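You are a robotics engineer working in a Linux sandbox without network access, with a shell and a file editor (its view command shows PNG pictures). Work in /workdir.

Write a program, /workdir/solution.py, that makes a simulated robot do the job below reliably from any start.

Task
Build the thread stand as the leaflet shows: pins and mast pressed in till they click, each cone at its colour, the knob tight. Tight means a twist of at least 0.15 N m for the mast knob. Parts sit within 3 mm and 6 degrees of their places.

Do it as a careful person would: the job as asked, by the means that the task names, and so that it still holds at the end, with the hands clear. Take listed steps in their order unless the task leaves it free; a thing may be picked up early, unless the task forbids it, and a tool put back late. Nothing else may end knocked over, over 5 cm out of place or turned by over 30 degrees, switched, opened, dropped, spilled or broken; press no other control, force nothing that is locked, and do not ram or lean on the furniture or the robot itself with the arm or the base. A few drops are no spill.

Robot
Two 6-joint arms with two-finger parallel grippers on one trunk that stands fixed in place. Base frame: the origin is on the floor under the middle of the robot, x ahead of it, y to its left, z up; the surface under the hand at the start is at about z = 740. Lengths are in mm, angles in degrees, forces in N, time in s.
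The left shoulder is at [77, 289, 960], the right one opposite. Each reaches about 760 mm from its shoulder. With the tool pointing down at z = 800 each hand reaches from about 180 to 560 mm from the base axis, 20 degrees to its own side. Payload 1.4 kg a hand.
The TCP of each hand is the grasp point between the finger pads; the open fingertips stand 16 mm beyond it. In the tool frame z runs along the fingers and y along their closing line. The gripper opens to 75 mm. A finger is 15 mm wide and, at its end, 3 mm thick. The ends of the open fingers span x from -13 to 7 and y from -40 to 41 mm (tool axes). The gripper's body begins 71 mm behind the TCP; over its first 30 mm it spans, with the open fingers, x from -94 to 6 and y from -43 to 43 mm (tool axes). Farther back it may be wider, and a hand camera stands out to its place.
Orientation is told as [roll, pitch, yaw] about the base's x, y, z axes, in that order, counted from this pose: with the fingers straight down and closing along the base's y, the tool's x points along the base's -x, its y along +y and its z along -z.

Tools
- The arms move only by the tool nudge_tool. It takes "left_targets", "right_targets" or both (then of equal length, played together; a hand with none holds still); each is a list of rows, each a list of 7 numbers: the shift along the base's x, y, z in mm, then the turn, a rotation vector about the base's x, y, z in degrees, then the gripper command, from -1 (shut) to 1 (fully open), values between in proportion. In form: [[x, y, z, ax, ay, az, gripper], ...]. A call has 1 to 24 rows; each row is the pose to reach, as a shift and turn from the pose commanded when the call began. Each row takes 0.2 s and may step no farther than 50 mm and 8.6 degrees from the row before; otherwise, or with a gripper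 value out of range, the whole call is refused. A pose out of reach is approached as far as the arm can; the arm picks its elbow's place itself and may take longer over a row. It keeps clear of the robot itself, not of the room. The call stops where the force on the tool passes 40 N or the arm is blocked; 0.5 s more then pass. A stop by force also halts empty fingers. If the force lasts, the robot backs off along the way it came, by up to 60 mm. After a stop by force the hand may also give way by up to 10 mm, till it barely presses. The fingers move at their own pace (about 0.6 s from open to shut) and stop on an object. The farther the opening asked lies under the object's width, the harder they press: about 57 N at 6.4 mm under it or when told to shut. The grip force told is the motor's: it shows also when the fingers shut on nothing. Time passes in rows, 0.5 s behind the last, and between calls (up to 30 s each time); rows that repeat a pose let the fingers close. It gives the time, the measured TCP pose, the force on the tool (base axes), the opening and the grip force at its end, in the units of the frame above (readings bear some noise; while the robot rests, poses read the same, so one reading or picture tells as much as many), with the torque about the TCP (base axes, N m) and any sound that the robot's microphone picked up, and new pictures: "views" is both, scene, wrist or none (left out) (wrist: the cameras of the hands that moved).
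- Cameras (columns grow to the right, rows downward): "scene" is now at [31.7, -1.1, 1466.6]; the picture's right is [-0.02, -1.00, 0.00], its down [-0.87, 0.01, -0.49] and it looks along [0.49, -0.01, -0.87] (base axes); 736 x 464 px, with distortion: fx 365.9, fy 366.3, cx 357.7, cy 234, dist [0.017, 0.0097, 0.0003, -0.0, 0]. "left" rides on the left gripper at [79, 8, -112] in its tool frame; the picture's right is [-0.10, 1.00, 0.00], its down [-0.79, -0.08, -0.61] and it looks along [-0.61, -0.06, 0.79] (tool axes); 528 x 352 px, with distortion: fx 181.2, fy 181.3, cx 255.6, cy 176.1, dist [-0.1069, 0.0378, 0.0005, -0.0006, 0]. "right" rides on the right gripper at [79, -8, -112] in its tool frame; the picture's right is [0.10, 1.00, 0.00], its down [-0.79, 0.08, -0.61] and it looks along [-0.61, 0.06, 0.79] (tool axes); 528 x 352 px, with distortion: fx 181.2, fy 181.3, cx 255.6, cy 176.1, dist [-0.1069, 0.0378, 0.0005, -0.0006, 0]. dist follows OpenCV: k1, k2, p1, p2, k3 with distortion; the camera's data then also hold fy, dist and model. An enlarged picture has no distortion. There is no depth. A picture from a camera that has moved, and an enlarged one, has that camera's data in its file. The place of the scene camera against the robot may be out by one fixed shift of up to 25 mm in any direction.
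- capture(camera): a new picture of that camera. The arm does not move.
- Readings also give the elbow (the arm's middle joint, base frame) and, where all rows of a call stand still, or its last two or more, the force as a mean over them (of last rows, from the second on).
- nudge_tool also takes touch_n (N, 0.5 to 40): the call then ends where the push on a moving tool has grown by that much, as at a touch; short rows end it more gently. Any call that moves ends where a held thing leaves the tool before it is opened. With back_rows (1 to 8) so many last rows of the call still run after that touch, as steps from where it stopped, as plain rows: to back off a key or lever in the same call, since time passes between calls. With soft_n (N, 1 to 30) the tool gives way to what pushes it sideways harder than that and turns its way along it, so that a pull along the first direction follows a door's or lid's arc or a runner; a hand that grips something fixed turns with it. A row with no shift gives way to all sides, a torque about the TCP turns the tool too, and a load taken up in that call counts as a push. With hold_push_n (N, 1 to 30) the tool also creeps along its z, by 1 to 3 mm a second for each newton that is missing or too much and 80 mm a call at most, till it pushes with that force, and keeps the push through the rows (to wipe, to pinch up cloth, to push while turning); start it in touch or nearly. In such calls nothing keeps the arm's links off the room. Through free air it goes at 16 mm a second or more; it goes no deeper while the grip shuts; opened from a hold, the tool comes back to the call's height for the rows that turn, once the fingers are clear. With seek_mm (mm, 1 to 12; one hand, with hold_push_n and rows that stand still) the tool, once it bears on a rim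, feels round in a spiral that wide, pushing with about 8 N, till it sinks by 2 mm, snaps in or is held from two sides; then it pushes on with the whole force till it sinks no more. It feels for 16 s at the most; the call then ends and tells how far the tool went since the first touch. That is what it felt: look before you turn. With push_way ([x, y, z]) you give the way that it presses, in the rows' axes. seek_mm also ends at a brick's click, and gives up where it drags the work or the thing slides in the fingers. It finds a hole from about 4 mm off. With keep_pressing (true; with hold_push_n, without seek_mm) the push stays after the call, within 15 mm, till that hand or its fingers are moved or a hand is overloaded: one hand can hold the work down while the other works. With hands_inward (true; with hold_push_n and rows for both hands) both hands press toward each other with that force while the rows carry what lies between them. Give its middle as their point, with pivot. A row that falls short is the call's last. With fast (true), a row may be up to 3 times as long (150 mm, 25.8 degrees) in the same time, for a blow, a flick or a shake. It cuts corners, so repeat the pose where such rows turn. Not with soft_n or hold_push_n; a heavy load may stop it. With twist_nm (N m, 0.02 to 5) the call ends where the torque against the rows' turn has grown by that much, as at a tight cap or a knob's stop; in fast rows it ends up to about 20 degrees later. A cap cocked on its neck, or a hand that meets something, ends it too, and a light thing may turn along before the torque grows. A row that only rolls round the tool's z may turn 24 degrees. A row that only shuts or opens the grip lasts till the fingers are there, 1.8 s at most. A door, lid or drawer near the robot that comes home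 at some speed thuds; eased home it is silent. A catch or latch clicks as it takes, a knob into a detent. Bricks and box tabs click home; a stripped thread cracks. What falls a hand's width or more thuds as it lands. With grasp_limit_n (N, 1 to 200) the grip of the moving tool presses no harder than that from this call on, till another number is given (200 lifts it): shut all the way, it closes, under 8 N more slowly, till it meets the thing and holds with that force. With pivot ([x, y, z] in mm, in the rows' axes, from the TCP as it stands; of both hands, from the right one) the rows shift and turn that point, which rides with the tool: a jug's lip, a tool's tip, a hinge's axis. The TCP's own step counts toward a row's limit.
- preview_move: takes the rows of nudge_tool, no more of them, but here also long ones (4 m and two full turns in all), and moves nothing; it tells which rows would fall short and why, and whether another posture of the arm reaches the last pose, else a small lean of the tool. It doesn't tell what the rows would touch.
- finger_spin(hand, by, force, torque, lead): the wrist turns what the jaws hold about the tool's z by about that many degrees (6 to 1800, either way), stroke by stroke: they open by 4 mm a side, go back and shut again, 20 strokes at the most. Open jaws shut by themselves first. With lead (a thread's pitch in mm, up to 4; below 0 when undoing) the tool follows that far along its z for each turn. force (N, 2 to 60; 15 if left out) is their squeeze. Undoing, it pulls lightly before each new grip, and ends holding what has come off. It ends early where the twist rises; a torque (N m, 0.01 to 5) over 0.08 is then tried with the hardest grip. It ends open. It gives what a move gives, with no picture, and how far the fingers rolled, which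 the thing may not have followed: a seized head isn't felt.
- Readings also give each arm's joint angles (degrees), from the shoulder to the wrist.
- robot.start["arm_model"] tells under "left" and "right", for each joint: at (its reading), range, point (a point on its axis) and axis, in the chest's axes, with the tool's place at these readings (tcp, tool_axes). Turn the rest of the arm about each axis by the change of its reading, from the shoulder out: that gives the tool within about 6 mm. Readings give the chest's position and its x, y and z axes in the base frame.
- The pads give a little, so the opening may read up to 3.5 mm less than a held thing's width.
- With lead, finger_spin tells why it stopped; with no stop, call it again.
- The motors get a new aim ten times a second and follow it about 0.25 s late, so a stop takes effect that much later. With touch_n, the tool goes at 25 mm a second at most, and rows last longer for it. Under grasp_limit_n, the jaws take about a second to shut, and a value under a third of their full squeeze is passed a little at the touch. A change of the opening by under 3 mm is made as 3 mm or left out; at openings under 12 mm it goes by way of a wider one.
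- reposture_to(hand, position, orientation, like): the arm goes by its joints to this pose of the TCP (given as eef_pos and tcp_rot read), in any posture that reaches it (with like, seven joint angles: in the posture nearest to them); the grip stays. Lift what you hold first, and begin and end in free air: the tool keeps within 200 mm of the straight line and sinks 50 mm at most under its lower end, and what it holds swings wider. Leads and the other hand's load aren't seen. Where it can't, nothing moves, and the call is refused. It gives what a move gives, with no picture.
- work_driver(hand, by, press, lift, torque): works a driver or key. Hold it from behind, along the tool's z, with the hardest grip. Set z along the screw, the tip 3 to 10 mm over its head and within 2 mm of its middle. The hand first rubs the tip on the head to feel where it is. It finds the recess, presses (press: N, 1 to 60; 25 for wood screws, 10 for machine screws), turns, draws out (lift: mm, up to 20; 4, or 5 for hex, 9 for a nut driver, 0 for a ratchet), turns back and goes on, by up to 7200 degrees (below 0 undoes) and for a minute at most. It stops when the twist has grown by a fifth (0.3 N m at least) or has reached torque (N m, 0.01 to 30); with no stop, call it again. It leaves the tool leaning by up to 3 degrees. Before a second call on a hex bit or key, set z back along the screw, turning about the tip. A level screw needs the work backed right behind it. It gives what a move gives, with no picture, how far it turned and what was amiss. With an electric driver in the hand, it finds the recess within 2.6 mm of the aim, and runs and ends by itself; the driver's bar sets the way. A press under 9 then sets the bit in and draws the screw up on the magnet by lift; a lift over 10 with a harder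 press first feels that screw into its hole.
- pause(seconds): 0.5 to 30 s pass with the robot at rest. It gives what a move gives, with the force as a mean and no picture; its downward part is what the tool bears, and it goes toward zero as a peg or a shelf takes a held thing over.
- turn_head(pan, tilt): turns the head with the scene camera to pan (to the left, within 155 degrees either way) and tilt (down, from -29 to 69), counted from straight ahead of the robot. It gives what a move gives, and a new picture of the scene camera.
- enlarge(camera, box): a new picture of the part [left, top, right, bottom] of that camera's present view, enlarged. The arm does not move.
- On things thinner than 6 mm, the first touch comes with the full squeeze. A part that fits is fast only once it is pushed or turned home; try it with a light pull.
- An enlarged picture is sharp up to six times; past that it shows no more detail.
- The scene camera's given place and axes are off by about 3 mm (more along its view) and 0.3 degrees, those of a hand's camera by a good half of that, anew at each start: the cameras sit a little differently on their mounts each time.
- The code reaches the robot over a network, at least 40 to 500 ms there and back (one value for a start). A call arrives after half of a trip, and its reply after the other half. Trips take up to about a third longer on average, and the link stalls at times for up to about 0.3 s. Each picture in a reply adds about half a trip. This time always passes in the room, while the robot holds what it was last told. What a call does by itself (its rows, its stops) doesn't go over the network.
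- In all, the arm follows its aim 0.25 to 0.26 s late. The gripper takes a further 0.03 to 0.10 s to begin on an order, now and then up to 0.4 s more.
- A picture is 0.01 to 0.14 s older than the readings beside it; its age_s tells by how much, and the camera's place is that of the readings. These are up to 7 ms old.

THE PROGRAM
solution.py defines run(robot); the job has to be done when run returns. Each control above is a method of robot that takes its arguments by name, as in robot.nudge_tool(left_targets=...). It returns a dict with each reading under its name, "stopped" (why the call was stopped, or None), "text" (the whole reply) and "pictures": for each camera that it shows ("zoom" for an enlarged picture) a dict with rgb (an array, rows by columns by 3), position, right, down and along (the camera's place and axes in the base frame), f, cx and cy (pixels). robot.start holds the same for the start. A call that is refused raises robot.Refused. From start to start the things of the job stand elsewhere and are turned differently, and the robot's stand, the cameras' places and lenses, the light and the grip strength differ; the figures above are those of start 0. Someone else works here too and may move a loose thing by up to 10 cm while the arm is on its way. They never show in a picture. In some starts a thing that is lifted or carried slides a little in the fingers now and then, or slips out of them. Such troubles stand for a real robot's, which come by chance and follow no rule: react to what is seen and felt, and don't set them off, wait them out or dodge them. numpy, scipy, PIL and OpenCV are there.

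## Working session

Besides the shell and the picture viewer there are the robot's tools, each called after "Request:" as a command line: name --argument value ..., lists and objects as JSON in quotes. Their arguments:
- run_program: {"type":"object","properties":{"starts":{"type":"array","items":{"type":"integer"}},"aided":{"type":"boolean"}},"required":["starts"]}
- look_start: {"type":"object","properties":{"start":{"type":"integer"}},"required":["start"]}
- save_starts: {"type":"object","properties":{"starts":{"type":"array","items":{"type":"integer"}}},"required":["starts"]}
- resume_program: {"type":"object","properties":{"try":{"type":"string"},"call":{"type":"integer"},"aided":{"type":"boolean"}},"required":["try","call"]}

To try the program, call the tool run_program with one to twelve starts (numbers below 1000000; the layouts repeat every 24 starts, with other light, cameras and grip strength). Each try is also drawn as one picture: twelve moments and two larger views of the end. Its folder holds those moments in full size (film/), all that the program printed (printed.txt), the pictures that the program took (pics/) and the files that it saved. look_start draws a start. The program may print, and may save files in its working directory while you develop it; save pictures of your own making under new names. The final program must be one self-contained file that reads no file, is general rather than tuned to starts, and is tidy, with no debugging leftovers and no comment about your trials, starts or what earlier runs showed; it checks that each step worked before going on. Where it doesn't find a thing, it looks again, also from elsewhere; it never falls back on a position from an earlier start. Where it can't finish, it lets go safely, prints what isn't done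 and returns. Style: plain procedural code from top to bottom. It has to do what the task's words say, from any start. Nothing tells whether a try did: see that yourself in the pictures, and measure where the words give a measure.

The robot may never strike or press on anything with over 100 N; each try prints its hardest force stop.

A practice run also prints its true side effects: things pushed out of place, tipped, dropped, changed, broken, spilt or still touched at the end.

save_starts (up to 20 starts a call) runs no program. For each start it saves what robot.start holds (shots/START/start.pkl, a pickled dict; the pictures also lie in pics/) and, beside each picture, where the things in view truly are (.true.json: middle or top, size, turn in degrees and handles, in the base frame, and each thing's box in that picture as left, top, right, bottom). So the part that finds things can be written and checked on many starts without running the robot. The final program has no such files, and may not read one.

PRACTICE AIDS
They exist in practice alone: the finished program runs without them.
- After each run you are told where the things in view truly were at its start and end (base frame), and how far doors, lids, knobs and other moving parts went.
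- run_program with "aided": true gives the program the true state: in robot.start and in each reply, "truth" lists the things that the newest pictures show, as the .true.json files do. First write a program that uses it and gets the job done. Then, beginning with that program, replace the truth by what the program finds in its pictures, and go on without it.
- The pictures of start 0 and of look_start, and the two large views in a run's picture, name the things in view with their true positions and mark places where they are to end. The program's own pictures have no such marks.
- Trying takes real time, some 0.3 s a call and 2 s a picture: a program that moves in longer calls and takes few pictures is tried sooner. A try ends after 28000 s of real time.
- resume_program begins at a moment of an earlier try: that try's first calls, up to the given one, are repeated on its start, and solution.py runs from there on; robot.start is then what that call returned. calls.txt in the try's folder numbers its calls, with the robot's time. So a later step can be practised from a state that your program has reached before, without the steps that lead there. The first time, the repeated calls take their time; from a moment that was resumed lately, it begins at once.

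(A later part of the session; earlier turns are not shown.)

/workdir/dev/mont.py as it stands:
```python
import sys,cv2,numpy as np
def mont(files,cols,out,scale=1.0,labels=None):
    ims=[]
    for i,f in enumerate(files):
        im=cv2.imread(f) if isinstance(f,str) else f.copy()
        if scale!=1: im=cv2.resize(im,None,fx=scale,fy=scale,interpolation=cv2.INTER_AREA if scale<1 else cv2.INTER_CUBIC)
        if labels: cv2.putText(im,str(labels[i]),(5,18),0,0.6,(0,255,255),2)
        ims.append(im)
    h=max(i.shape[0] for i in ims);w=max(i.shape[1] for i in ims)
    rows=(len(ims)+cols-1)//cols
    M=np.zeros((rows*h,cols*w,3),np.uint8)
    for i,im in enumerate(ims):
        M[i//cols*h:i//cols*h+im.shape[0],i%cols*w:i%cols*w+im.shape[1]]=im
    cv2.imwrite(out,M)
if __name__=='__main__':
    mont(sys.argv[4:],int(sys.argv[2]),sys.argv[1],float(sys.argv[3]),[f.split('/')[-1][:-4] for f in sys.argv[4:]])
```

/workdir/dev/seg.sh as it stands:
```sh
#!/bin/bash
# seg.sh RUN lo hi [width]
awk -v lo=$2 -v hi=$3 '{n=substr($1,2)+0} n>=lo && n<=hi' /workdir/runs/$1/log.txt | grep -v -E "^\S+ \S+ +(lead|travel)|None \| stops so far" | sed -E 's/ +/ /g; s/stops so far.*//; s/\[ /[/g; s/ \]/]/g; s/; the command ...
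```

```bash
cd /workdir/dev; ./seg.sh 020_start8 446 490 130 | grep -v -E "TOUCH" | head -40; ./seg.sh 020_start8 740 754 130 | grep -v -E "TOUCH|locate"; cd ../runs/020_start8; ls 04[4-9]*_{take,held}.jpg 07[3-5]*{put,inspect}.jpg | tr '\n' ' '; python3 ../../dev/mont.py /workdir/dev/a.png 4 0.7 $(ls 04[4-9]*_take.jpg | head -1) $(ls 04[5-8]*_held.jpg | head -4) $(ls 07[3-5]*put.jpg | head -1) $(ls ../020_start7/04[2-3]*_take.jpg | head -1) $(ls 083*survey.jpg | head -1)
```

```text
[448 667s] locate [0.1 0.5 0.1 0. 0.2 0.1] 0.47 64 
[449 667s] take holder [-0.1 -0. 1.9 -0.1 0.7 -0.6] 0.89 0
[452 671s] settle 3 [-0.5 -0.3 0.] 0.11 [-0.4 0. -0.6]
[453 674s] settle 0 [-0.6 0.5 0.] -0.42 [-0.1 -0.2 -0.5]
[454 676s] shut miss [0.8 -0.5 0.3 0.3 -0. 0.5] F [0.0, 0.4, 2.6] w 22.9 g 10.6
[459 686s] locate [0.1 1.4 0.4 -0.1 -0.1 -0.] 0.96 143 
[460 686s] held holder [-1. 1.2 0.5 0.4 1.6 0.4] 0.89 w 22.9
[462 688s] locate [-0.2 0.5 -0.1 -0.1 -0.1 0.] 0.98 160 
[463 688s] held holder [0.5 -0.7 -0.2 0.2 -0.2 0.2] 0.9 w 22.9
[464 690s] settle 1 [0.5 0.2 0.] 0.29 [0.2 -0.2 0.]
[465 691s] say dip [0.7 -0.2 6.7] [-0.1, -0.3, 1.3]
[467 696s] lowered miss [4.3 -2. 21.5 -3.9 -2.5 -0.6] F [0.8, 2.3, 3.0] w 22.9 g 10.0
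[470 700s] locate [-0.3 0.2 -0.7 -0.1 0. 0.] 0.97 168 
[471 700s] held holder [-2.8 -0.2 -0.1 0.2 -0.3 0.2] 0.3 w 22.9
[476 706s] settle 5 [-0.6 -0.6 0.] -0.16 [-1.3 -0.2 0.2]
[477 708s] say dip [-1.1 1. 1.1] [-2.7, -0.9, 2.8]
[480 710s] locate [0.5 -0.2 0.4 -0.1 -0.1 -0.2] 0.97 158 
[481 710s] held holder [-1.8 0.6 -0.7 0.2 -4.3 0.1] 0.25 w 22.9
[482 712s] settle 1 [-1.3 -0.3 0.] -1.22 [0.1 0.1 0.1]
[483 714s] say dip [-0.5 0.9 0.6] [0.0, 0.8, 4.2]
[486 716s] locate [-0.2 -0.2 -0.6 -0. 0. 0.] 0.99 167 
[487 716s] held holder [-2.1 -0.3 -0.6 0.2 -0.4 0.2] 0.28 w 22.9
[488 718s] settle 1 [0.9 1. 0.] -1.45 [0.1 0.1 0.]
[489 719s] say dip [0.3 1.1 1.] [-2.7, -1.7, 2.4]
[490 720s] say TROUBLE the holder does not go into its place
[743 1099s] found holder 0.61 [151. -242. -29.] [0. 0. 1.]
[744 1099s] found holder 0.51 [145. -250. -15.] [-0.1 1. -0.1]
[747 1102s] found holder 0.7 [141. 72. -15.] [-0. -1. -0.1]
[748 1102s] found holder 0.0
[751 1106s] found holder 0.75 [-23. -71. 14.] [-1. -0.2 -0.1]
[752 1106s] found holder 0.76 [-23. -71. 13.] [-1. -0.1 -0.1]
[754 1112s] ==== PLAN holder 13.96 from [-23. -71. 13.] LYING to [-0. -122. 5.] last grip [-6. 0. 23.5] tilt 53 margin 101 J [19. 
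0449_take.jpg 0460_held.jpg 0463_held.jpg 0471_held.jpg 0481_held.jpg 0487_held.jpg 0494_held.jpg 0497_held.jpg ls: cannot access '07[3-5]*put.jpg': No such file or directory
ls: cannot access '07[3-5]*inspect.jpg': No such file or directory
ls: cannot access '07[3-5]*put.jpg': No such file or directory
```

View /workdir/dev/a.png

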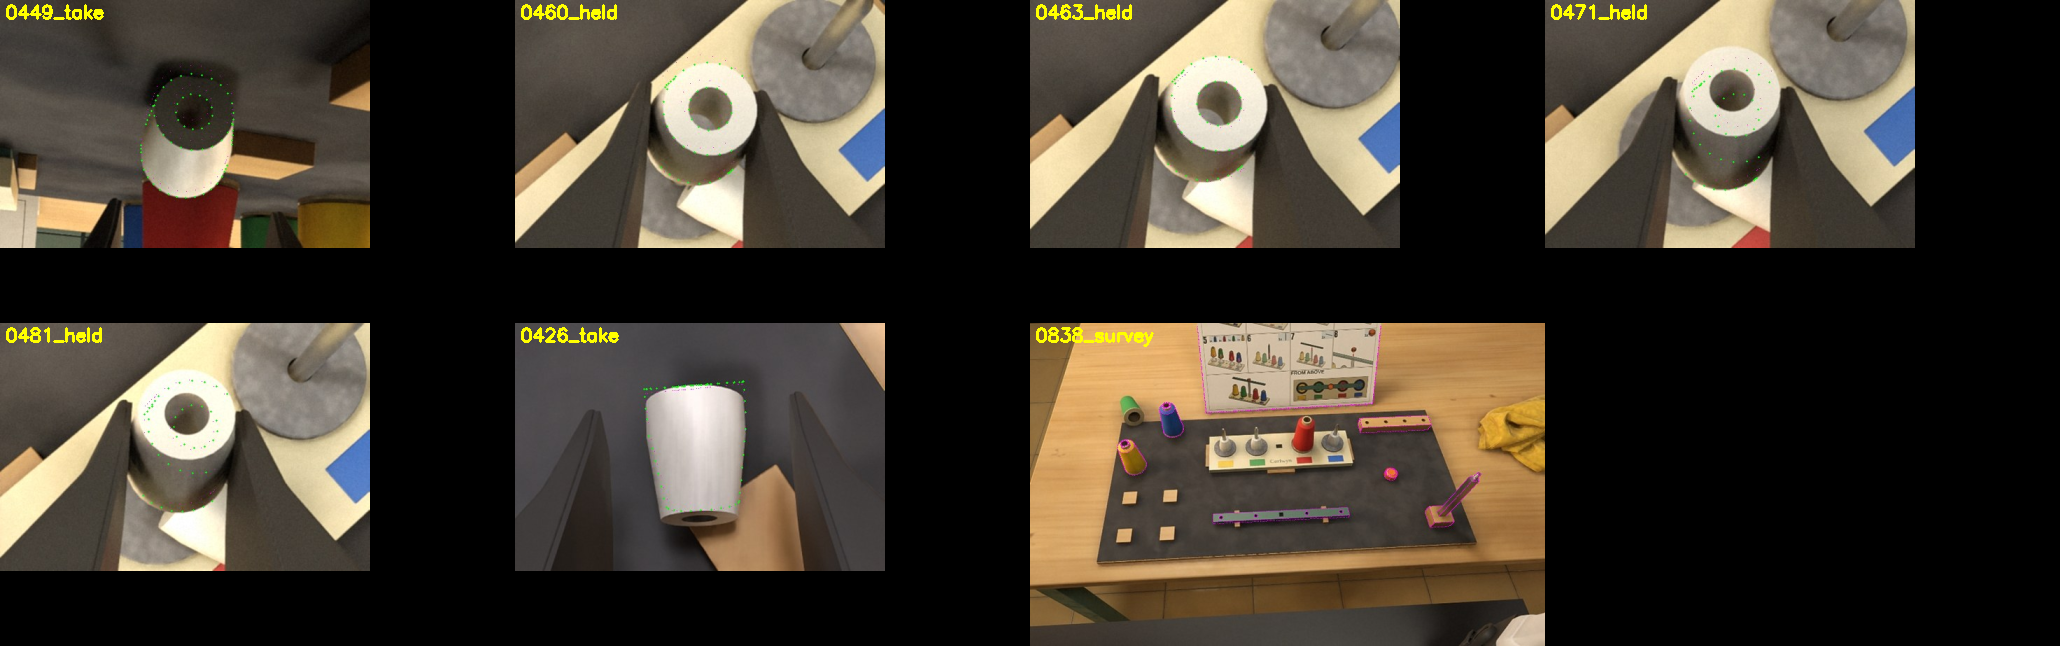

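```bash
cd /workdir/dev; wc -l src/*.py; cat src/05_dev.py src/10_head.py src/20_arms.py
```

```text
   85 src/05_dev.py
  110 src/10_head.py
  192 src/20_arms.py
  163 src/30_cameras.py
  216 src/40_shapes.py
  158 src/50_base.py
  253 src/60_parts.py
  148 src/70_plan.py
  256 src/80_handling.py
   95 src/85_survey.py
  105 src/88_knob.py
  145 src/90_job.py
 1926 total
import pickle, time
import numpy as np, cv2
np.set_printoptions(precision=1, suppress=True, linewidth=220)
LOGF = []
def log(*a):
    if not LOGF: LOGF.append(open('log.txt', 'w'))
    t = S.get('reading', {}).get('time', 0)
    print(f'[{S.get("calls",0)} {t:.0f}s]', *[round(float(x), 2) if isinstance(x, (float, np.floating)) else x for x in a], file=LOGF[0], flush=True)
def dump(name, view, *edge_sets):
    im = np.ascontiguousarray(view['rgb'][:, :, ::-1])
    for k, e in enumerate(edge_sets):
        if len(e):
            for p in project(view, e[:, :3]): cv2.circle(im, tuple(np.round(np.clip(p,-999,9999)).astype(int)), 1 if k else 0, [(255, 0, 255), (0, 255, 0), (0, 0, 255)][k % 3], -1)
    cv2.imwrite(f'{S.get("calls",0):04d}_{name}.jpg', im, [1, 88])
def drawn(thing, view, pose=None):
    t = thing if pose is None else dict(thing, pose=pose)
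    e = placed(outline(t, view['pose'][0], 3), t['pose']); return e[visible(view, e, [thing])]
def pack(v):
    if v is None: return None
    if 'jpg' not in v: v['jpg'] = cv2.imencode('.jpg', v['rgb'], [1, 96])[1]
    return {k: x for k, x in v.items() if k not in ('image', 'hsv', 'even', 'rgb')}
def unpack(v):
    if v is None: return None
    v = dict(v); v['rgb'] = cv2.imdecode(v['jpg'], 1); v['image'] = cv2.GaussianBlur(v['rgb'].astype(np.float32) / 255, (0, 0), .6); return v
def keep(name, view, **more):
    ix = lambda t: next((i for i, p in enumerate(S['parts']) if p is t), None)
    light = lambda t: {k: (pack(x) if k == 'view' else x) for k, x in t.items()}
    st = {k: S[k] for k in S if k not in ('robot', 'truth')}
    st['fixed'] = [light(t) for t in S['fixed']]; st['parts'] = [light(t) for t in S['parts']]; st['head'] = pack(S['head'])
    st['reading'] = {k: x for k, x in S['reading'].items() if k not in ('pictures', 'arm_model')}
    for h in HANDS: st[h] = dict(S[h], holds=ix(S[h]['holds']), lens=pack(S[h]['lens']))
    if 'thing' in more: more['thing'] = ix(more['thing'])
    pickle.dump(dict(S=st, view=pack(view), **more), open(f'{S.get("calls",0):04d}_{name}.pkl', 'wb'))
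def restore(data, robot=None):
    d = pickle.load(open(data, 'rb')) if isinstance(data, str) else pickle.loads(data); S.clear(); S.update(d['S']); S['head'] = unpack(S['head'])
    for t in S['fixed'] + S['parts']: t['view'] = unpack(t.get('view'))
    for h in HANDS: S[h]['lens'] = unpack(S[h]['lens']); S[h]['holds'] = None if S[h]['holds'] is None else S['parts'][S[h]['holds']]
    if robot is not None: S['robot'] = Spy(robot)
    return unpack(d['view']), (S['parts'][d['thing']] if d.get('thing') is not None else None)
def note(what, *a):
    if what in ('settle', 'travel', 'say'): log(what, *a)
    if what == 'locate':
        hand, view, edges, x, share, count = a
        log('locate', hand, x, share, count, '' if view['located'] else 'FAILED')
        if not view['located']: dump('nolocate', view, edges)
    if what == 'take':
        hand, thing, view, pose, share, sure = a
        log('take', tint_of(thing), difference(pose, thing['pose']), share, sure); dump('take', view, drawn(thing, view), drawn(thing, view, pose)); keep('take', view, thing=thing)
    if what == 'held':
        hand, thing, view, pose, share = a; t = inverse(tool(hand))
        log('held', tint_of(thing), difference(compose(t, pose), compose(t, thing['pose'])), share, 'w', opening(hand)); dump('held', view, drawn(thing, view), drawn(thing, view, pose)); keep('held', view, thing=thing)
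    if what == 'state': state(*a)
    if what == 'look':
        hand, thing = a; p = held_pose(hand); v = close_up(hand, hull_of(dict(thing, pose=p)), 20); dump('put', v, drawn(thing, v, p))
    if what == 'press':
        hand, force, goal, give = a; r = S['reading']; q = read_angles(hand)
        state(hand, f'press {force}', goal)
        _, J = jacobian(lambda x: difference(forward(hand, x), forward(hand, q)), q)
        tau = np.degrees(J[:3].T @ r[hand + '_force']) / 1000 + J[3:].T @ r[hand + '_ft_torque']
        log('   lead', joints(hand, S[hand]['command'])[0] - q, 'tau', tau, 'off', q - joints_for(hand, goal)[0])
    if what == 'plan':
        m = a[0]; h = m['hand']
        one = lambda t: f"tilt {np.degrees(np.arccos(-t[1][2,2])):.0f} margin {reach_margin(h,t):.0f} J {joints_for(h,t)[0].round()}"
        log('==== PLAN', tint_of(m['thing']), h, m['cost'], 'from', (m['thing']['pose'][0] - S['base'][0]).round(), 'up' if is_upright(m['thing']) else 'LYING', 'to', (m['place'][0] - S['base'][0]).round(), 'last' if m['last'] else 'VIA', 'grip', compose(inverse(m['thing']['pose']), m['take'])[0], one(m['take']), '>', one(m['give']), f'cpu {time.process_time():.0f}')
    if what == 'found':
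        thing, view, score = a; log('found', tint_of(thing), score, *([(thing['pose'][0] - S['base'][0]).round(), thing['pose'][1][:, 2]] if thing['pose'] else []))
    if what == 'view':
        name, view, things = a; dump(name, view, *[np.vstack([drawn(t, view) for t in things if t['pose'] is not None] + [np.zeros((0, 12))])]); keep(name, view)
class Spy:
    def __init__(s, robot): s.r = robot; s.start = robot.start; s.Refused = robot.Refused
    def __getattr__(s, name):
        def call(**kw):
            S['calls'] = S.get('calls', 0) + 1
            r = getattr(s.r, name)(**kw)
            if name == 'nudge_tool':
                with open('trace.pkl', 'ab') as f: pickle.dump((S['calls'], kw, {k: x for k, x in r.items() if k not in ('pictures', 'text', 'truth')}, {h: (S[h]['command'], S[h]['shoulder']) for h in HANDS}), f)
            if 'truth' in r: S['truth'] = r['truth']
            known = ('time', 'left_', 'right_', 'chest', 'head', 'left joints', 'right joints')
            extra = [l for l in r['text'].split('\n') if not l.startswith(known)]
            if name != 'enlarge' and (extra or r['stopped']): log('  SAYS', name, r['stopped'], '|', ' | '.join(l for l in extra if not r['stopped'] or r['stopped'] not in l))
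            return r
        return call
def state(hand, tag='', goal=None):
    r = S['reading']; t = tool(hand)
    log(tag, hand, 'at', t[0], 'miss' if goal else '', difference(t, goal) if goal else '', 'F', r[hand + '_force'], 'T', r[hand + '_ft_torque'], 'w', r[hand + '_gripper_width'], 'g', r[hand + '_grip_force'])
"""Builds the thread stand of the leaflet with two soft arms.

Everything is measured in pictures.  The head camera finds the base and the parts; the hand cameras
find the base again and so tell where the hands truly are, which the motors' readings do not.
Lengths are in mm, angles in degrees.
"""
import functools
import itertools

import cv2
import numpy as np
from scipy.ndimage import gaussian_filter1d

UP = np.array([0., 0., 1.])
EYE3 = np.eye(3)
DOWN = np.diag([-1., 1., -1.])
HANDS = ('left', 'right')

# Heights of the table, the mat on it and the top of the stand's base.
TABLE, MAT, DECK = 740., 751., 769.
PIN_HOLES = (122., 52., -52., -122.)

# The state of a run: the robot, its last reading, both arms and all that has been found.
S = {}


class Trouble(Exception):
    """A step did not work out."""


# ---------------------------------------------------------------- geometry

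def turn(vector):
    return cv2.Rodrigues(np.radians(np.asarray(vector, float)))[0]


def turn_of(matrix):
    return np.degrees(cv2.Rodrigues(np.asarray(matrix, float))[0].ravel())


def length(vector):
    return float(np.linalg.norm(vector))


def unit(vector):
    return vector / max(length(vector), 1e-9)


def heading(vector):
    return float(np.degrees(np.arctan2(vector[1], vector[0])))


def wrapped(angle, period=360.):
    return (angle + period / 2) % period - period / 2


def about_z(angle):
    return turn([0, 0, angle])


def leaning(yaw, tilt):
    """The tool pointing down, its tip swung outward by tilt toward the direction yaw."""
    return about_z(yaw) @ turn([0, -tilt, 0]) @ DOWN


def swing(start, end):
    """The shortest turn that brings one direction onto another."""
    axis = np.cross(start, end)
    return turn(unit(axis) * np.degrees(np.arctan2(length(axis), start @ end)))


def compose(a, b):
    """A pose is a place and three axes; both may be stacks of many."""
    return a[0] + (a[1] @ np.asarray(b[0], float)[..., None])[..., 0], a[1] @ b[1]


def inverse(a):
    back = np.swapaxes(a[1], -1, -2)
    return -(back @ a[0][..., None])[..., 0], back


def stacked(poses):
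    return np.array([pose[0] for pose in poses]), np.array([pose[1] for pose in poses])


def raised(pose, height):
    return pose[0] + height * UP, pose[1]


def shifted(pose, shift):
    return pose[0] + shift, pose[1]


def between(a, b, share):
    return a[0] + share * (b[0] - a[0]), turn(share * turn_of(b[1] @ a[1].T)) @ a[1]


def difference(a, b):
    """The shift and the turn that lead from pose b to pose a."""
    return np.r_[a[0] - b[0], turn_of(a[1] @ b[1].T)]


def displaced(pose, step):
    return pose[0] + step[:3], turn(step[3:]) @ pose[1]


def jacobian(function, x, step=1e-3):
    value = function(x)
    return value, np.stack([(function(x + step * e) - value) / step for e in np.eye(len(x))], -1)


# ---------------------------------------------------------------- the arms

UPPER_ARM, FOREARM, FOREARM_BEND, WRIST = 264., 252.24, 13.76, 74.
TCP_FROM_WRIST = np.array([44., 0., 166.3])
JOINT_LOW = np.array([-140., -80., 2., -88., 2., -118.])
JOINT_HIGH = np.array([140., 115., 175., 88., 178., 118.])
JOINT_PLAY = np.array([.05, .27, .12, .52, .52, .55])

# Spread of the errors of a reading: six joint offsets, a shift, the camera's mount (shift and turn)
# and a remainder (shift and turn) that holds only near the present posture.
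ERROR_SPREAD = np.array([.6, .6, .6, 3, 3, 3, 15, 15, 15, .4, .4, .4, .3, .3, .3, .7, .7, .7, .17, .17, .17])


def side_of(hand):
    return 1. if hand == 'right' else -1.


def other(hand):
    return 'left' if hand == 'right' else 'right'


def shoulder(hand):
    return S[hand]['shoulder']


def joints(hand, pose):
    """The joint angles for a read pose, and how far the arm is stretched between shoulder and wrist."""
    side = side_of(hand)
    x, y, z = np.moveaxis(pose[0] - pose[1] @ TCP_FROM_WRIST - shoulder(hand), -1, 0)
    azimuth = np.arctan2(y, x)
    ahead, left, up = np.moveaxis(pose[1], (-2, -1), (0, 1))
    outward = np.cos(azimuth) * ahead + np.sin(azimuth) * left
    across = np.cos(azimuth) * left - np.sin(azimuth) * ahead
    sway = -np.arcsin(np.clip(across[2], -1, 1))
    pitch = np.arctan2(outward[2], up[2]) % (2 * np.pi)
    roll = np.arctan2(across[0], across[1])
    out, high = np.hypot(x, y) - 20 - WRIST * np.sin(pitch), z - WRIST * np.cos(pitch)
    stretch = np.hypot(out, high)
    bend = np.arccos(np.clip((stretch ** 2 - UPPER_ARM ** 2 - FOREARM ** 2) / (2 * UPPER_ARM * FOREARM), -1, 1))
    lift = np.arctan2(out, high) - np.arctan2(FOREARM * np.sin(bend), UPPER_ARM + FOREARM * np.cos(bend))
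    elbow = bend + np.radians(FOREARM_BEND)
    angles = [side * azimuth, lift, elbow, pitch - lift - elbow, np.pi / 2 + side * sway, side * roll]
    return np.degrees(np.stack(angles, -1)), stretch


def forward(hand, angles):
    side = side_of(hand)
    slopes = np.radians([angles[1], angles[1] + angles[2] - FOREARM_BEND, angles[1:4].sum()])
    links = np.array([UPPER_ARM, FOREARM, WRIST])
    plane = about_z(side * angles[0])
    axes = plane @ turn([0, angles[1:4].sum(), 0]) @ turn([side * (angles[4] - 90), 0, 0]) @ about_z(side * angles[5])
    wrist = shoulder(hand) + plane @ [20 + links @ np.sin(slopes), 0, links @ np.cos(slopes)]
    return wrist + axes @ TCP_FROM_WRIST, axes


def true_of(hand, read, errors=None):
    """Where the tool truly is at a read pose."""
    e = S[hand]['errors'] if errors is None else errors
    place, axes = forward(hand, joints(hand, read)[0] + e[:6])
    return displaced((place + e[6:9] + axes @ e[9:12], axes @ turn(e[12:15])), e[15:])


def joints_for(hand, true):
    """The joint readings at which the tool truly has a pose, and the arm's stretch there."""
    e = S[hand]['errors']
    place, axes = displaced(true, -e[15:])
    axes = axes @ turn(-e[12:15])
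    angles, stretch = joints(hand, (place - e[6:9] - axes @ e[9:12], axes))
    return angles - e[:6], stretch


def reach_margin(hand, true):
    """What is left to the arm's limits at a pose, in mm of stretch or thirds of a degree."""
    angles, stretch = joints_for(hand, true)
    angular = 3 * np.minimum(angles - JOINT_LOW, JOINT_HIGH - angles).min(-1)
    return np.minimum(np.minimum(512 - stretch, stretch - 170), angular)


def reading(hand):
    roll, pitch, yaw = S['reading'][hand + '_tcp_rot']
    axes = about_z(yaw) @ turn([0, pitch, 0]) @ turn([roll, 0, 0]) @ DOWN
    return np.array(S['reading'][hand + '_eef_pos'], float), axes


def tool(hand):
    return true_of(hand, reading(hand))


def opening(hand):
    return float(S['reading'][hand + '_gripper_width'])


def start_arms():
    for hand in HANDS:
        start = S['robot'].start
        picture = start['pictures'][hand]
        read = reading(hand)
        mount = compose(inverse(read), camera_pose(picture))
        axis = np.array(start['chest position'], float) + start['arm_model'][hand]['point'][0]
        S[hand] = dict(
            shoulder=np.array([axis[0], axis[1], start['chest position'][2]]), command=read, grip=1., holds=None,
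            errors=np.zeros(21), doubt=np.diag(ERROR_SPREAD ** 2), checked_at=None, lens=picture,
            mount=mount, told_mount=mount)


def read_angles(hand):
    return joints(hand, reading(hand))[0]


def send(hand, reads, grips=None, views='none', **options):
    """Plays read poses, 24 rows to a call, till something stops the hand; returns the last reply."""
    arm = S[hand]
    grips = [arm['grip']] * len(reads) if grips is None else grips
    for first in range(0, len(reads), 24):
        last = min(first + 24, len(reads)) - 1
        rows = [[float(v) for v in (*difference(reads[k], arm['command']), grips[k])] for k in range(first, last + 1)]
        S['reading'] = reply = S['robot'].nudge_tool(**{hand + '_targets': rows}, views=views, **options)
        S['heard'] += reply['text'].partition('heard:')[2].partition('\n')[0]
        arm['command'], arm['grip'] = reads[last], grips[last]
        if reply['stopped'] or 'hold_push_n' in options:
            arm['command'] = reading(hand)
        if reply['stopped']:
            break
    return reply


def rows_to(start, end, shift=48., angle=8.3):
    step = difference(end, start)
    count = int(np.ceil(max(length(step[:3]) / shift, length(step[3:]) / angle, 1e-6)))
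    return [between(start, end, (k + 1) / count) for k in range(count)]


def drive(hand, postures, rest=1, **options):
    """Commands one set of joint angles after the other, and repeats the last."""
    reads = [S[hand]['command']]
    for angles in postures:
        reads += rows_to(reads[-1], forward(hand, angles))
    return send(hand, reads[1:] + reads[-1:] * rest, **options)


def move(hand, *poses, shift=38., **options):
    """Moves through true poses, with a little more for the joints' friction; returns why it stopped."""
    path = [tool(hand)]
    for pose in poses:
        path += rows_to(path[-1], pose, shift, 7.)
    angles = joints_for(hand, stacked(path))[0]
    return drive(hand, angles[1:] + JOINT_PLAY * np.clip(np.diff(angles, axis=0) / .1, -1, 1), **options)['stopped']


def anchor(hand):
    """In free air the command cannot lie farther off than the joints' friction allows; the rest is sag or drift."""
    angles = read_angles(hand)
    lead = joints(hand, S[hand]['command'])[0] - angles
    S[hand]['command'] = forward(hand, angles + np.clip(lead, -JOINT_PLAY, JOINT_PLAY))


def miss_of(hand, goal, point):
    """The way from a point of the tool to where a pose would have it."""
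    return compose(goal, (point, EYE3))[0] - compose(tool(hand), (point, EYE3))[0]


def joint_slopes(hand, angles, point):
    """How a point of the tool moves with each joint, in mm a degree."""
    return jacobian(lambda a: compose(forward(hand, a), (point, EYE3))[0], angles)[1]


def settle(hand, goal, within=1., point=(0, 0, 0), along=UP, tries=12):
    """Creeps up to a true pose till a point of the tool is near a line through its place, or the tool touches.

    The wrist's joints stick too much for small steps, so these are left to the first three.
    """
    for attempt in range(tries):
        anchor(hand)
        angles, miss = read_angles(hand), miss_of(hand, goal, point)
        askew = length(difference(goal, tool(hand))[3:]) > 1.2 + attempt / 10
        if length(miss - miss[2] * along) < within + attempt / 15 and abs(miss[2]) < 1.5 + attempt / 10 and not askew:
            break
        way = joints_for(hand, goal)[0] - angles
        if not askew:
            way = np.r_[.8 * np.linalg.solve(joint_slopes(hand, angles, point)[:, :3], miss), 0, 0, 0]
        if drive(hand, [angles + way + JOINT_PLAY * np.clip(way / .1, -1, 1)], rest=2, touch_n=10)['stopped']:
            break
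    note('settle', hand, attempt, miss - miss[2] * along, miss[2], difference(goal, tool(hand))[3:])  #DEV


def grip_for(width):
    return float(np.clip(width / 37.5 - 1, -1, 1))


def set_opening(hand, width, **options):
    return send(hand, [S[hand]['command']] * 2, [grip_for(width)] * 2, **options)
```

```bash
cd /workdir/dev; cat src/30_cameras.py src/40_shapes.py
```

```text
# ---------------------------------------------------------------- cameras and edges

GREY = np.array([.33, .34, .33])


def camera_pose(picture):
    axes = np.stack([picture['right'], picture['down'], picture['along']], 1)
    u, _, v = np.linalg.svd(axes)
    return np.array(picture['position'], float), u @ v


def project(view, points, pose=None):
    place, axes = view['pose'] if pose is None else pose
    local = (np.asarray(points, float) - place) @ axes
    depth = np.maximum(local[..., 2], 1.)
    x, y = local[..., 0] / depth, local[..., 1] / depth
    if 'dist' in view:
        r2 = np.minimum(x * x + y * y, 4.)
        k = 1 + r2 * (view['dist'][0] + r2 * view['dist'][1])
        x, y = k * x, k * y
    return np.stack([view['f'] * x + view['cx'], view.get('fy', view['f']) * y + view['cy']], -1)


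def in_view(view, points, border=4):
    height, width = view['rgb'].shape[:2]
    pixels = project(view, points)
    ray = np.asarray(points, float) - view['pose'][0]
    ahead = ray @ view['pose'][1][:, 2] > .4 * np.linalg.norm(ray, axis=-1)
    return ahead & (pixels >= border).all(-1) & (pixels <= [width - 1 - border, height - 1 - border]).all(-1)


def on_level(view, pixels, height):
    """The points at a height that pixels of an undistorted view show."""
    pixels = np.asarray(pixels, float)
    local = np.concatenate([(pixels - [view['cx'], view['cy']]) / view['f'], np.ones(pixels.shape[:-1] + (1,))], -1)
    rays = local @ view['pose'][1].T
    return view['pose'][0] + rays * ((height - view['pose'][0][2]) / np.minimum(rays[..., 2], -.02))[..., None]


def view_of(picture, camera):
    """A picture with its camera's true pose, as far as that is known."""
    view = dict(picture, camera=camera, cx=picture['cx'] - .5, cy=picture['cy'] - .5,
                image=cv2.GaussianBlur(picture['rgb'].astype(np.float32) / 255, (0, 0), .6))
    if camera == 'scene':
        view['pose'] = displaced(camera_pose(picture), S['head_error'])
    else:
        view['read'] = compose(camera_pose(picture), inverse(S[camera]['told_mount']))
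        view['opening'] = opening(camera)
        view['pose'] = compose(true_of(camera, view['read']), S[camera]['mount'])
    return view


def lens_of(camera):
    return S['head'] if camera == 'scene' else S[camera]['lens']


def enlarged(camera, box=None):
    """A sharp picture of a box of a camera's view, or of all of it."""
    height, width = lens_of(camera)['rgb'].shape[:2]
    left, top, right, bottom = (0, 0, width - 1, height - 1) if box is None else box
    wide = min(max(right - left, (bottom - top) * width / height, width / 6), width - 1)
    high = wide * (height - 1) / (width - 1)
    x = np.clip((left + right - wide) / 2, 0, width - 1 - wide)
    y = np.clip((top + bottom - high) / 2, 0, height - 1 - high)
    reply = S['robot'].enlarge(camera=camera, box=[float(v) for v in (x, y, x + wide, y + high)])
    return view_of(reply['pictures']['zoom'], camera)


def close_up(camera, points, margin=10.):
    """A sharp picture that just shows the points, with a margin in mm round them."""
    lens = lens_of(camera)
    pose = displaced(camera_pose(lens), S['head_error']) if camera == 'scene' else compose(tool(camera), S[camera]['mount'])
    points = np.atleast_2d(points)
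    pixels = project(lens, points, pose)
    spare = margin * lens['f'] / np.linalg.norm(points - pose[0], axis=1).min()
    return enlarged(camera, np.r_[pixels.min(0) - spare, pixels.max(0) + spare])


# An edge sample is a row: its point, the way out of the shape, the way along the edge, and the colour
# step expected on the way out (zeros: any step).

def line_edge(start, end, outward, spacing, step=(0, 0, 0)):
    start, end = np.asarray(start, float), np.asarray(end, float)
    count = max(2, int(length(end - start) / spacing))
    points = start + ((np.arange(count) + .7) / (count + .4))[:, None] * (end - start)
    return np.c_[points, np.tile(np.r_[outward, unit(end - start), step], (count, 1))]


def box_edges(x0, x1, y0, y1, z, spacing, step=(0, 0, 0)):
    return np.vstack([line_edge((x0, y0, z), (x1, y0, z), (0, -1, 0), spacing, step),
                      line_edge((x1, y0, z), (x1, y1, z), (1, 0, 0), spacing, step),
                      line_edge((x1, y1, z), (x0, y1, z), (0, 1, 0), spacing, step),
                      line_edge((x0, y1, z), (x0, y0, z), (-1, 0, 0), spacing, step)])


def ring_edge(centre, radius, count, step=(0, 0, 0)):
    angles = (np.arange(count) + .5) * 2 * np.pi / count
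    outward = np.c_[np.cos(angles), np.sin(angles), np.zeros(count)]
    return np.c_[centre + radius * outward, outward, np.cross(UP, outward), np.tile(step, (count, 1))]


def placed(edges, pose):
    place, axes = pose
    return np.c_[edges[:, :3] @ axes.T + place, edges[:, 3:6] @ axes.T, edges[:, 6:9] @ axes.T, edges[:, 9:]]


def edge_normals(view, edges, pose=None):
    pixels = project(view, edges[:, :3], pose)
    along = project(view, edges[:, :3] + .05 * edges[:, 6:9], pose) - pixels
    outward = project(view, edges[:, :3] + .05 * edges[:, 3:6], pose) - pixels
    normals = np.c_[along[:, 1], -along[:, 0]] / np.maximum(np.linalg.norm(along, axis=1), 1e-9)[:, None]
    return pixels, normals * np.where((normals * outward).sum(1) < 0, -1, 1)[:, None]


def find_edges(view, edges, reach, pose=None):
    """Looks across each edge sample, by up to reach pixels: the pixels found, their normals, which were."""
    pixels, normals = edge_normals(view, edges, pose)
    offsets = np.arange(-np.ceil(reach) - 2, np.ceil(reach) + 2.1, .5)
    spots = (pixels[:, None] + offsets[:, None] * normals[:, None]).astype(np.float32)
    colours = cv2.remap(view['image'], spots[..., 0], spots[..., 1], cv2.INTER_LINEAR, borderMode=cv2.BORDER_REPLICATE)
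    slopes = 2 * gaussian_filter1d(colours, max(1.6, reach / 5), axis=1, order=1)
    signed = edges[:, 9:].any(1)[:, None]
    strength = np.where(signed, (slopes * edges[:, None, 9:]).sum(2), .6 * np.linalg.norm(slopes, axis=2))
    before, here, after = strength[:, 3:-5], strength[:, 4:-4], strength[:, 5:-3]
    score = np.where((here >= before) & (here > after) & (here > .008), np.sqrt(np.abs(here)), 0)
    best = (score * np.exp(-.5 * (offsets[4:-4] / reach) ** 2)).argmax(1)
    rows = np.arange(len(edges))
    a, b, c = before[rows, best], here[rows, best], after[rows, best]
    offset = offsets[4:-4][best] + np.clip(.25 * (a - c) / np.minimum(a - 2 * b + c, -1e-9), -.5, .5)
    return pixels + offset[:, None] * normals, normals, score[rows, best] > 0


def fit_edges(scenes, prior, reaches, start=None):
    """Fits numbers with a prior spread (a covariance) to edges in pictures.

    scenes(x) lists (view, edges, camera pose).  Returns the numbers, what the pictures alone tell of them
    (an information matrix), and the share and the number of the samples that lie on an edge.
    """
    stiffness = np.linalg.inv(prior)
    x = np.zeros(len(prior)) if start is None else np.array(start, float)
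    told, good = 0 * prior, np.zeros(0, bool)
    for reach in reaches:
        found = [find_edges(view, edges, reach, pose) for view, edges, pose in scenes(x) if len(edges)]
        if not found:
            break
        pixels, normals, seen = (np.concatenate(part) for part in zip(*found))

        def misses(numbers):
            drawn = np.vstack([project(view, edges[:, :3], pose) for view, edges, pose in scenes(numbers)])
            return ((drawn - pixels) * normals).sum(1)

        miss, slope = jacobian(misses, x)
        scale = max(.35, reach / 4)
        step = np.zeros(len(x))
        for _ in range(6):
            weight = seen / (1 + ((miss + slope @ step) / scale) ** 2) / (2.5 * scale) ** 2
            told = slope.T * weight @ slope
            step = -np.linalg.solve(told + stiffness, slope.T * weight @ miss + stiffness @ x)
        x = x + step
        good = seen & (np.abs(miss + slope @ step) < 1.)
    return x, told, float(good.mean()) if len(good) else 0., int(good.sum())


# ---------------------------------------------------------------- shapes

# A thing is a dict with its kind and its pose: the middle of its foot, and its axes with z along it.
# It is made of pieces, each from one height to another: round with two radii, or square with two half sides.
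SHAPES = {
    'pin': (('round', 0, 74, 4, 4), ('round', 74, 82, 4, 1.5)),
    'disc': (('round', 0, 4.8, 24.8, 24.8),),
    'holder': (('round', 0, 9.5, 12.5, 12.5), ('round', 9.5, 30.2, 12.5, 9.5)),
    'cone': (('round', 0, 75.5, 24.2, 17.2), ('round', 75.5, 86, 9, 8.5)),
    'mast': (('square', 0, 160.3, 5, 7), ('square', 160.3, 165, 4, 4), ('round', 165, 176.5, 3, 3)),
    'bar': (('square', 0, 8, 9, 138),),
    'knob': (('round', 0, 6, 7, 7), ('round', 6, 16.3, 12.7, 12.7), ('round', 16.3, 19.3, 11.5, 7.9)),
    'base': (('square', 0, 18, 45.5, 158),),
    'rack': (('square', 0, 20.4, 14, 82),),
    'block': (('square', 0, 23, 18, 20),),
    'cleats': (('square', 0, 10, 54, 166),),
    'mat': (('square', 0, 11, 174, 374),),
    'leaflet': (('square', 0, 302, 1, 212),),
    'plate': (('square', 0, 150, 150, 415),),
}

# The mouths of the holes in a thing: at which height, how far along y, and their radius.
MOUTHS = {
    'disc': ((0, 0, 4.8), (4.8, 0, 4.8)),
    'holder': ((0, 0, 4.4), (30.2, 0, 4.4)),
    'cone': ((0, 0, 14), (86, 0, 6.8)),
    'bar': tuple((z, y, 3.6) for z in (0, 8) for y in PIN_HOLES),
    'knob': ((0, 0, 3.2),),
}


def distance_to(thing, points):
    """How far points lie outside a thing (inside: below zero)."""
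    local = (points - thing['pose'][0]) @ thing['pose'][1]
    x, y, z = np.abs(local[..., 0]), np.abs(local[..., 1]), local[..., 2]
    distance = np.inf
    for form, low, high, a, b in SHAPES[thing['kind']]:
        if form == 'round':
            across = np.hypot(x, y) - np.interp(z, (low, high), (a, b))
        else:
            across = np.hypot(np.maximum(x - a, 0), np.maximum(y - b, 0)) + np.minimum(np.maximum(x - a, y - b), 0)
        along = np.maximum(low - z, z - high)
        outside = np.hypot(np.maximum(across, 0), np.maximum(along, 0))
        distance = np.minimum(distance, outside + np.minimum(np.maximum(across, along), 0))
    return distance


def height_of(kind):
    return SHAPES[kind][-1][2]


def is_round(kind):
    return SHAPES[kind][0][0] == 'round'


@functools.cache
def hull_points(kind):
    """Points all over the outside of a thing, in its own axes."""
    points = []
    for form, low, high, a, b in SHAPES[kind]:
        for share in np.linspace(0, 1, 2 + int((high - low) / 25)):
            z = low + share * (high - low)
            if form == 'round':
                points += list(ring_edge(z * UP, a + share * (b - a), 16 if a > 5 else 8)[:, :3])
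            else:
                points += [(x, y, z) for x in (-a, a) for y in np.linspace(-b, b, 2 + int(b / 10))]
    return np.array(points, float)


@functools.cache
def size_of(kind):
    """The radius of a ball that holds a thing."""
    return float(np.linalg.norm(hull_points(kind) - height_of(kind) / 2 * UP, axis=1).max())


def hull_of(thing):
    return hull_points(thing['kind']) @ thing['pose'][1].T + thing['pose'][0]


def point_of(thing, height):
    return thing['pose'][0] + thing['pose'][1][:, 2] * height


def middle_of(thing):
    return point_of(thing, height_of(thing['kind']) / 2)


def outline(thing, eye, spacing):
    """The edges of a thing that show from a place, in its own axes."""
    kind, eye = thing['kind'], (eye - thing['pose'][0]) @ thing['pose'][1]
    edges = []
    for form, low, high, a, b in SHAPES[kind]:
        if form == 'square':
            edges += [box_edges(-a, a, -b, b, z, spacing) for z in (low, high)]
            edges += [line_edge((x, y, low), (x, y, high), (x, y, 0), spacing) for x in (-a, a) for y in (-b, b)]
            continue
        edges += [ring_edge(z * UP, radius, 4 + int(6.3 * radius / spacing)) for z, radius in ((low, a), (high, b))
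                  if kind in ('cone', 'knob') or z in (0, height_of(kind))]
        facing = (a + (b - a) / (high - low) * (eye[2] - low)) / max(length(eye[:2]), 1e-6)
        for side in (-1, 1) if abs(facing) < 1 else ():
            out = about_z(heading(eye) + side * np.degrees(np.arccos(facing)))[:, 0]
            edges.append(line_edge(a * out + low * UP, b * out + high * UP, out, spacing))
    edges += [ring_edge(np.array([0, y, z]), radius, 4 + int(6.3 * radius / spacing)) for z, y, radius in MOUTHS.get(kind, ())]
    edges = np.vstack(edges)
    rays = eye - edges[:, :3]
    steps = 2 * size_of(kind) * .65 ** np.arange(12)[:, None] / np.linalg.norm(rays, axis=1)[:, None, None]
    depth = distance_to(dict(kind=kind, pose=(np.zeros(3), EYE3)), edges[:, None, :3] + steps * rays[:, None])
    return edges[depth.min(1) > -.12]


# A finger's sections from its tip back: z, the least x and the thickness (tool axes).
FINGER = np.array([(16, -9, 3), (0, -18, 7), (-20, -30, 14), (-42, -48, 24), (-60, -56, 26)], float)

# A finger's outline as its hand's camera sees it: lines from point to point, and the way out along y.
FINGER_OUTLINE = (((4.8, 3.8, 14.8), (4.8, 7.9, -8.2), 1), ((4.8, 9.5, -13.2), (4.8, 15.8, -28.2), 1),
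                  ((4.8, 0, 14.8), (-5.7, 0, 14.8), -1), ((-5.7, 0, 14.8), (-25.3, 0, -10.2), -1))


def finger_points(width):
    """Points all over the two fingers, in the tool's axes."""
    points = []
    for z in (16, 8, 0, -10, -20, -31, -42, -52, -60):
        low, thick = (np.interp(-z, -FINGER[:, 0], FINGER[:, k]) for k in (1, 2))
        points += [(x, y + width / 2, z) for x in np.linspace(low, 5, 2 + int(-low / 15)) for y in (0, thick)]
    return np.array(points), np.array(points) * [1, -1, 1]


def hand_balls(hand):
    """Balls (x, y, z, radius) in the tool's axes that cover the shut hand, and how each goes along as it opens."""
    lens, axes = S[hand]['mount']
    camera = lens - 11 * axes[:, 2]
    body = [(x, y, -73, 12) for x in (-84, -64, -44, -24, -4) for y in (-42, -14, 14, 42)]
    body += [(-44, 0, -112, 32), (-44, 0, -150, 34), (-44, 0, -185, 45), (-85, 0, -105, 18), (*camera, 19)]
    body += [(x, camera[1], -124, 10) for x in (5, 25, 45, 65)]
    fingers = finger_points(0)
    balls = np.vstack([np.c_[np.vstack(fingers), np.zeros(2 * len(fingers[0]))], body])
    return balls, np.r_[np.repeat([.5, -.5], len(fingers[0])), np.zeros(len(body))]


def forearm_points(hand, poses):
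    """Points along the forearm and the wrist, for a stack of the tool's poses."""
    first, second, third, fourth = np.radians(joints_for(hand, poses)[0].T[:4])
    slopes = np.stack([second, second + third - np.radians(FOREARM_BEND), second + third + fourth], 1)
    links = np.array([(UPPER_ARM, FOREARM * share, 0) for share in (.4, .6, .8, 1)] + [(UPPER_ARM, FOREARM, WRIST)]).T
    out, azimuth = 20 + np.sin(slopes) @ links, side_of(hand) * first[:, None]
    points = np.stack([out * np.cos(azimuth), out * np.sin(azimuth), np.cos(slopes) @ links], -1)
    return points + shoulder(hand) + S[hand]['errors'][6:9]


def gaps(points, radii, things, far=40.):
    """For each row of balls, the least gap to any of the things, up to far."""
    least = np.full(len(points), float(far))
    low, high = points.min(1) - radii.max() - far, points.max(1) + radii.max() + far
    for thing in things:
        hull = hull_of(thing)
        rows = np.flatnonzero((low < hull.max(0)).all(1) & (high > hull.min(0)).all(1))
        offsets = np.abs(points[rows] - (hull.max(0) + hull.min(0)) / 2) - np.ptp(hull, axis=0) / 2
        row, column = np.nonzero(np.maximum(np.maximum(offsets[..., 0], offsets[..., 1]), offsets[..., 2]) < radii + far)
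        np.minimum.at(least, rows[row], distance_to(thing, points[rows[row], column]) - radii[column])
    return least


def arm_points(hand, poses, widths):
    """The balls of a hand and its forearm in the room, for a stack of poses: their middles and their radii."""
    balls, spread = hand_balls(hand)
    points = balls[:, :3] @ np.swapaxes(poses[1], 1, 2) + poses[0][:, None]
    points += spread[:, None] * (np.reshape(widths, (-1, 1)) * poses[1][:, :, 1])[:, None]
    forearm = forearm_points(hand, poses)
    return np.concatenate([points, forearm], 1), np.r_[balls[:, 3], np.full(forearm.shape[1], 40.)]


def standing_things(without=()):
    held = [S[hand]['holds'] for hand in HANDS]
    return [thing for thing in S['fixed'] + S['parts']
            if thing['pose'] is not None and not any(thing is t for t in (*without, *held))]


def held_pose(hand, tool_pose=None):
    return compose(tool(hand) if tool_pose is None else tool_pose, S[hand]['holds']['in_hand'])


def hidden(view, points, without=()):
    """Which points other things or the camera's own hand hide in a view."""
    eye = view['pose'][0]
    rays = eye - points
    far = np.linalg.norm(rays, axis=1)
    rays = rays / far[:, None]
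    things = [thing for thing in standing_things(without) if thing['kind'] not in ('plate', 'mat', 'cleats')]
    things += [dict(kind=S[hand]['holds']['kind'], pose=held_pose(hand)) for hand in HANDS
               if S[hand]['holds'] is not None and not any(S[hand]['holds'] is t for t in without)]
    covered = np.zeros(len(points), bool)
    for thing in things:
        size = size_of(thing['kind'])
        closest = ((middle_of(thing) - points) * rays).sum(1)
        near = np.linalg.norm(points + closest[:, None] * rays - middle_of(thing), axis=1) < size + 2
        if near.any():
            steps = np.clip(closest[near, None] + np.arange(-size, size + 3, 3.), 4, far[near, None])
            gaps = distance_to(thing, points[near, None] + steps[..., None] * rays[near, None]).min(1)
            covered[near] |= gaps < (-.5 if thing['kind'] in ('base', 'disc') else 1.)
    if view['camera'] in HANDS:
        mask = np.zeros(view['rgb'].shape[:2], np.uint8)
        body = np.array([(x, y, z) for x in (-94, 6) for y in (-55, 55) for z in (-60, -115)], float)
        for piece in (*finger_points(view['opening']), body):
            corners = np.clip(project(view, piece, S[view['camera']]['mount']), -9000, 9000)
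            cv2.fillConvexPoly(mask, cv2.convexHull(corners.astype(np.int32)), 1)
        mask = cv2.dilate(mask, np.ones((int(view['f'] / 35) | 1,) * 2, np.uint8))
        u, v = np.clip(project(view, points), 0, np.array(mask.shape[::-1]) - 1).astype(int).T
        covered |= mask[v, u] > 0
    return covered


def visible(view, edges, without=()):
    keep = in_view(view, edges[:, :3])
    keep[keep] = ~hidden(view, edges[keep, :3], without)
    return keep
```

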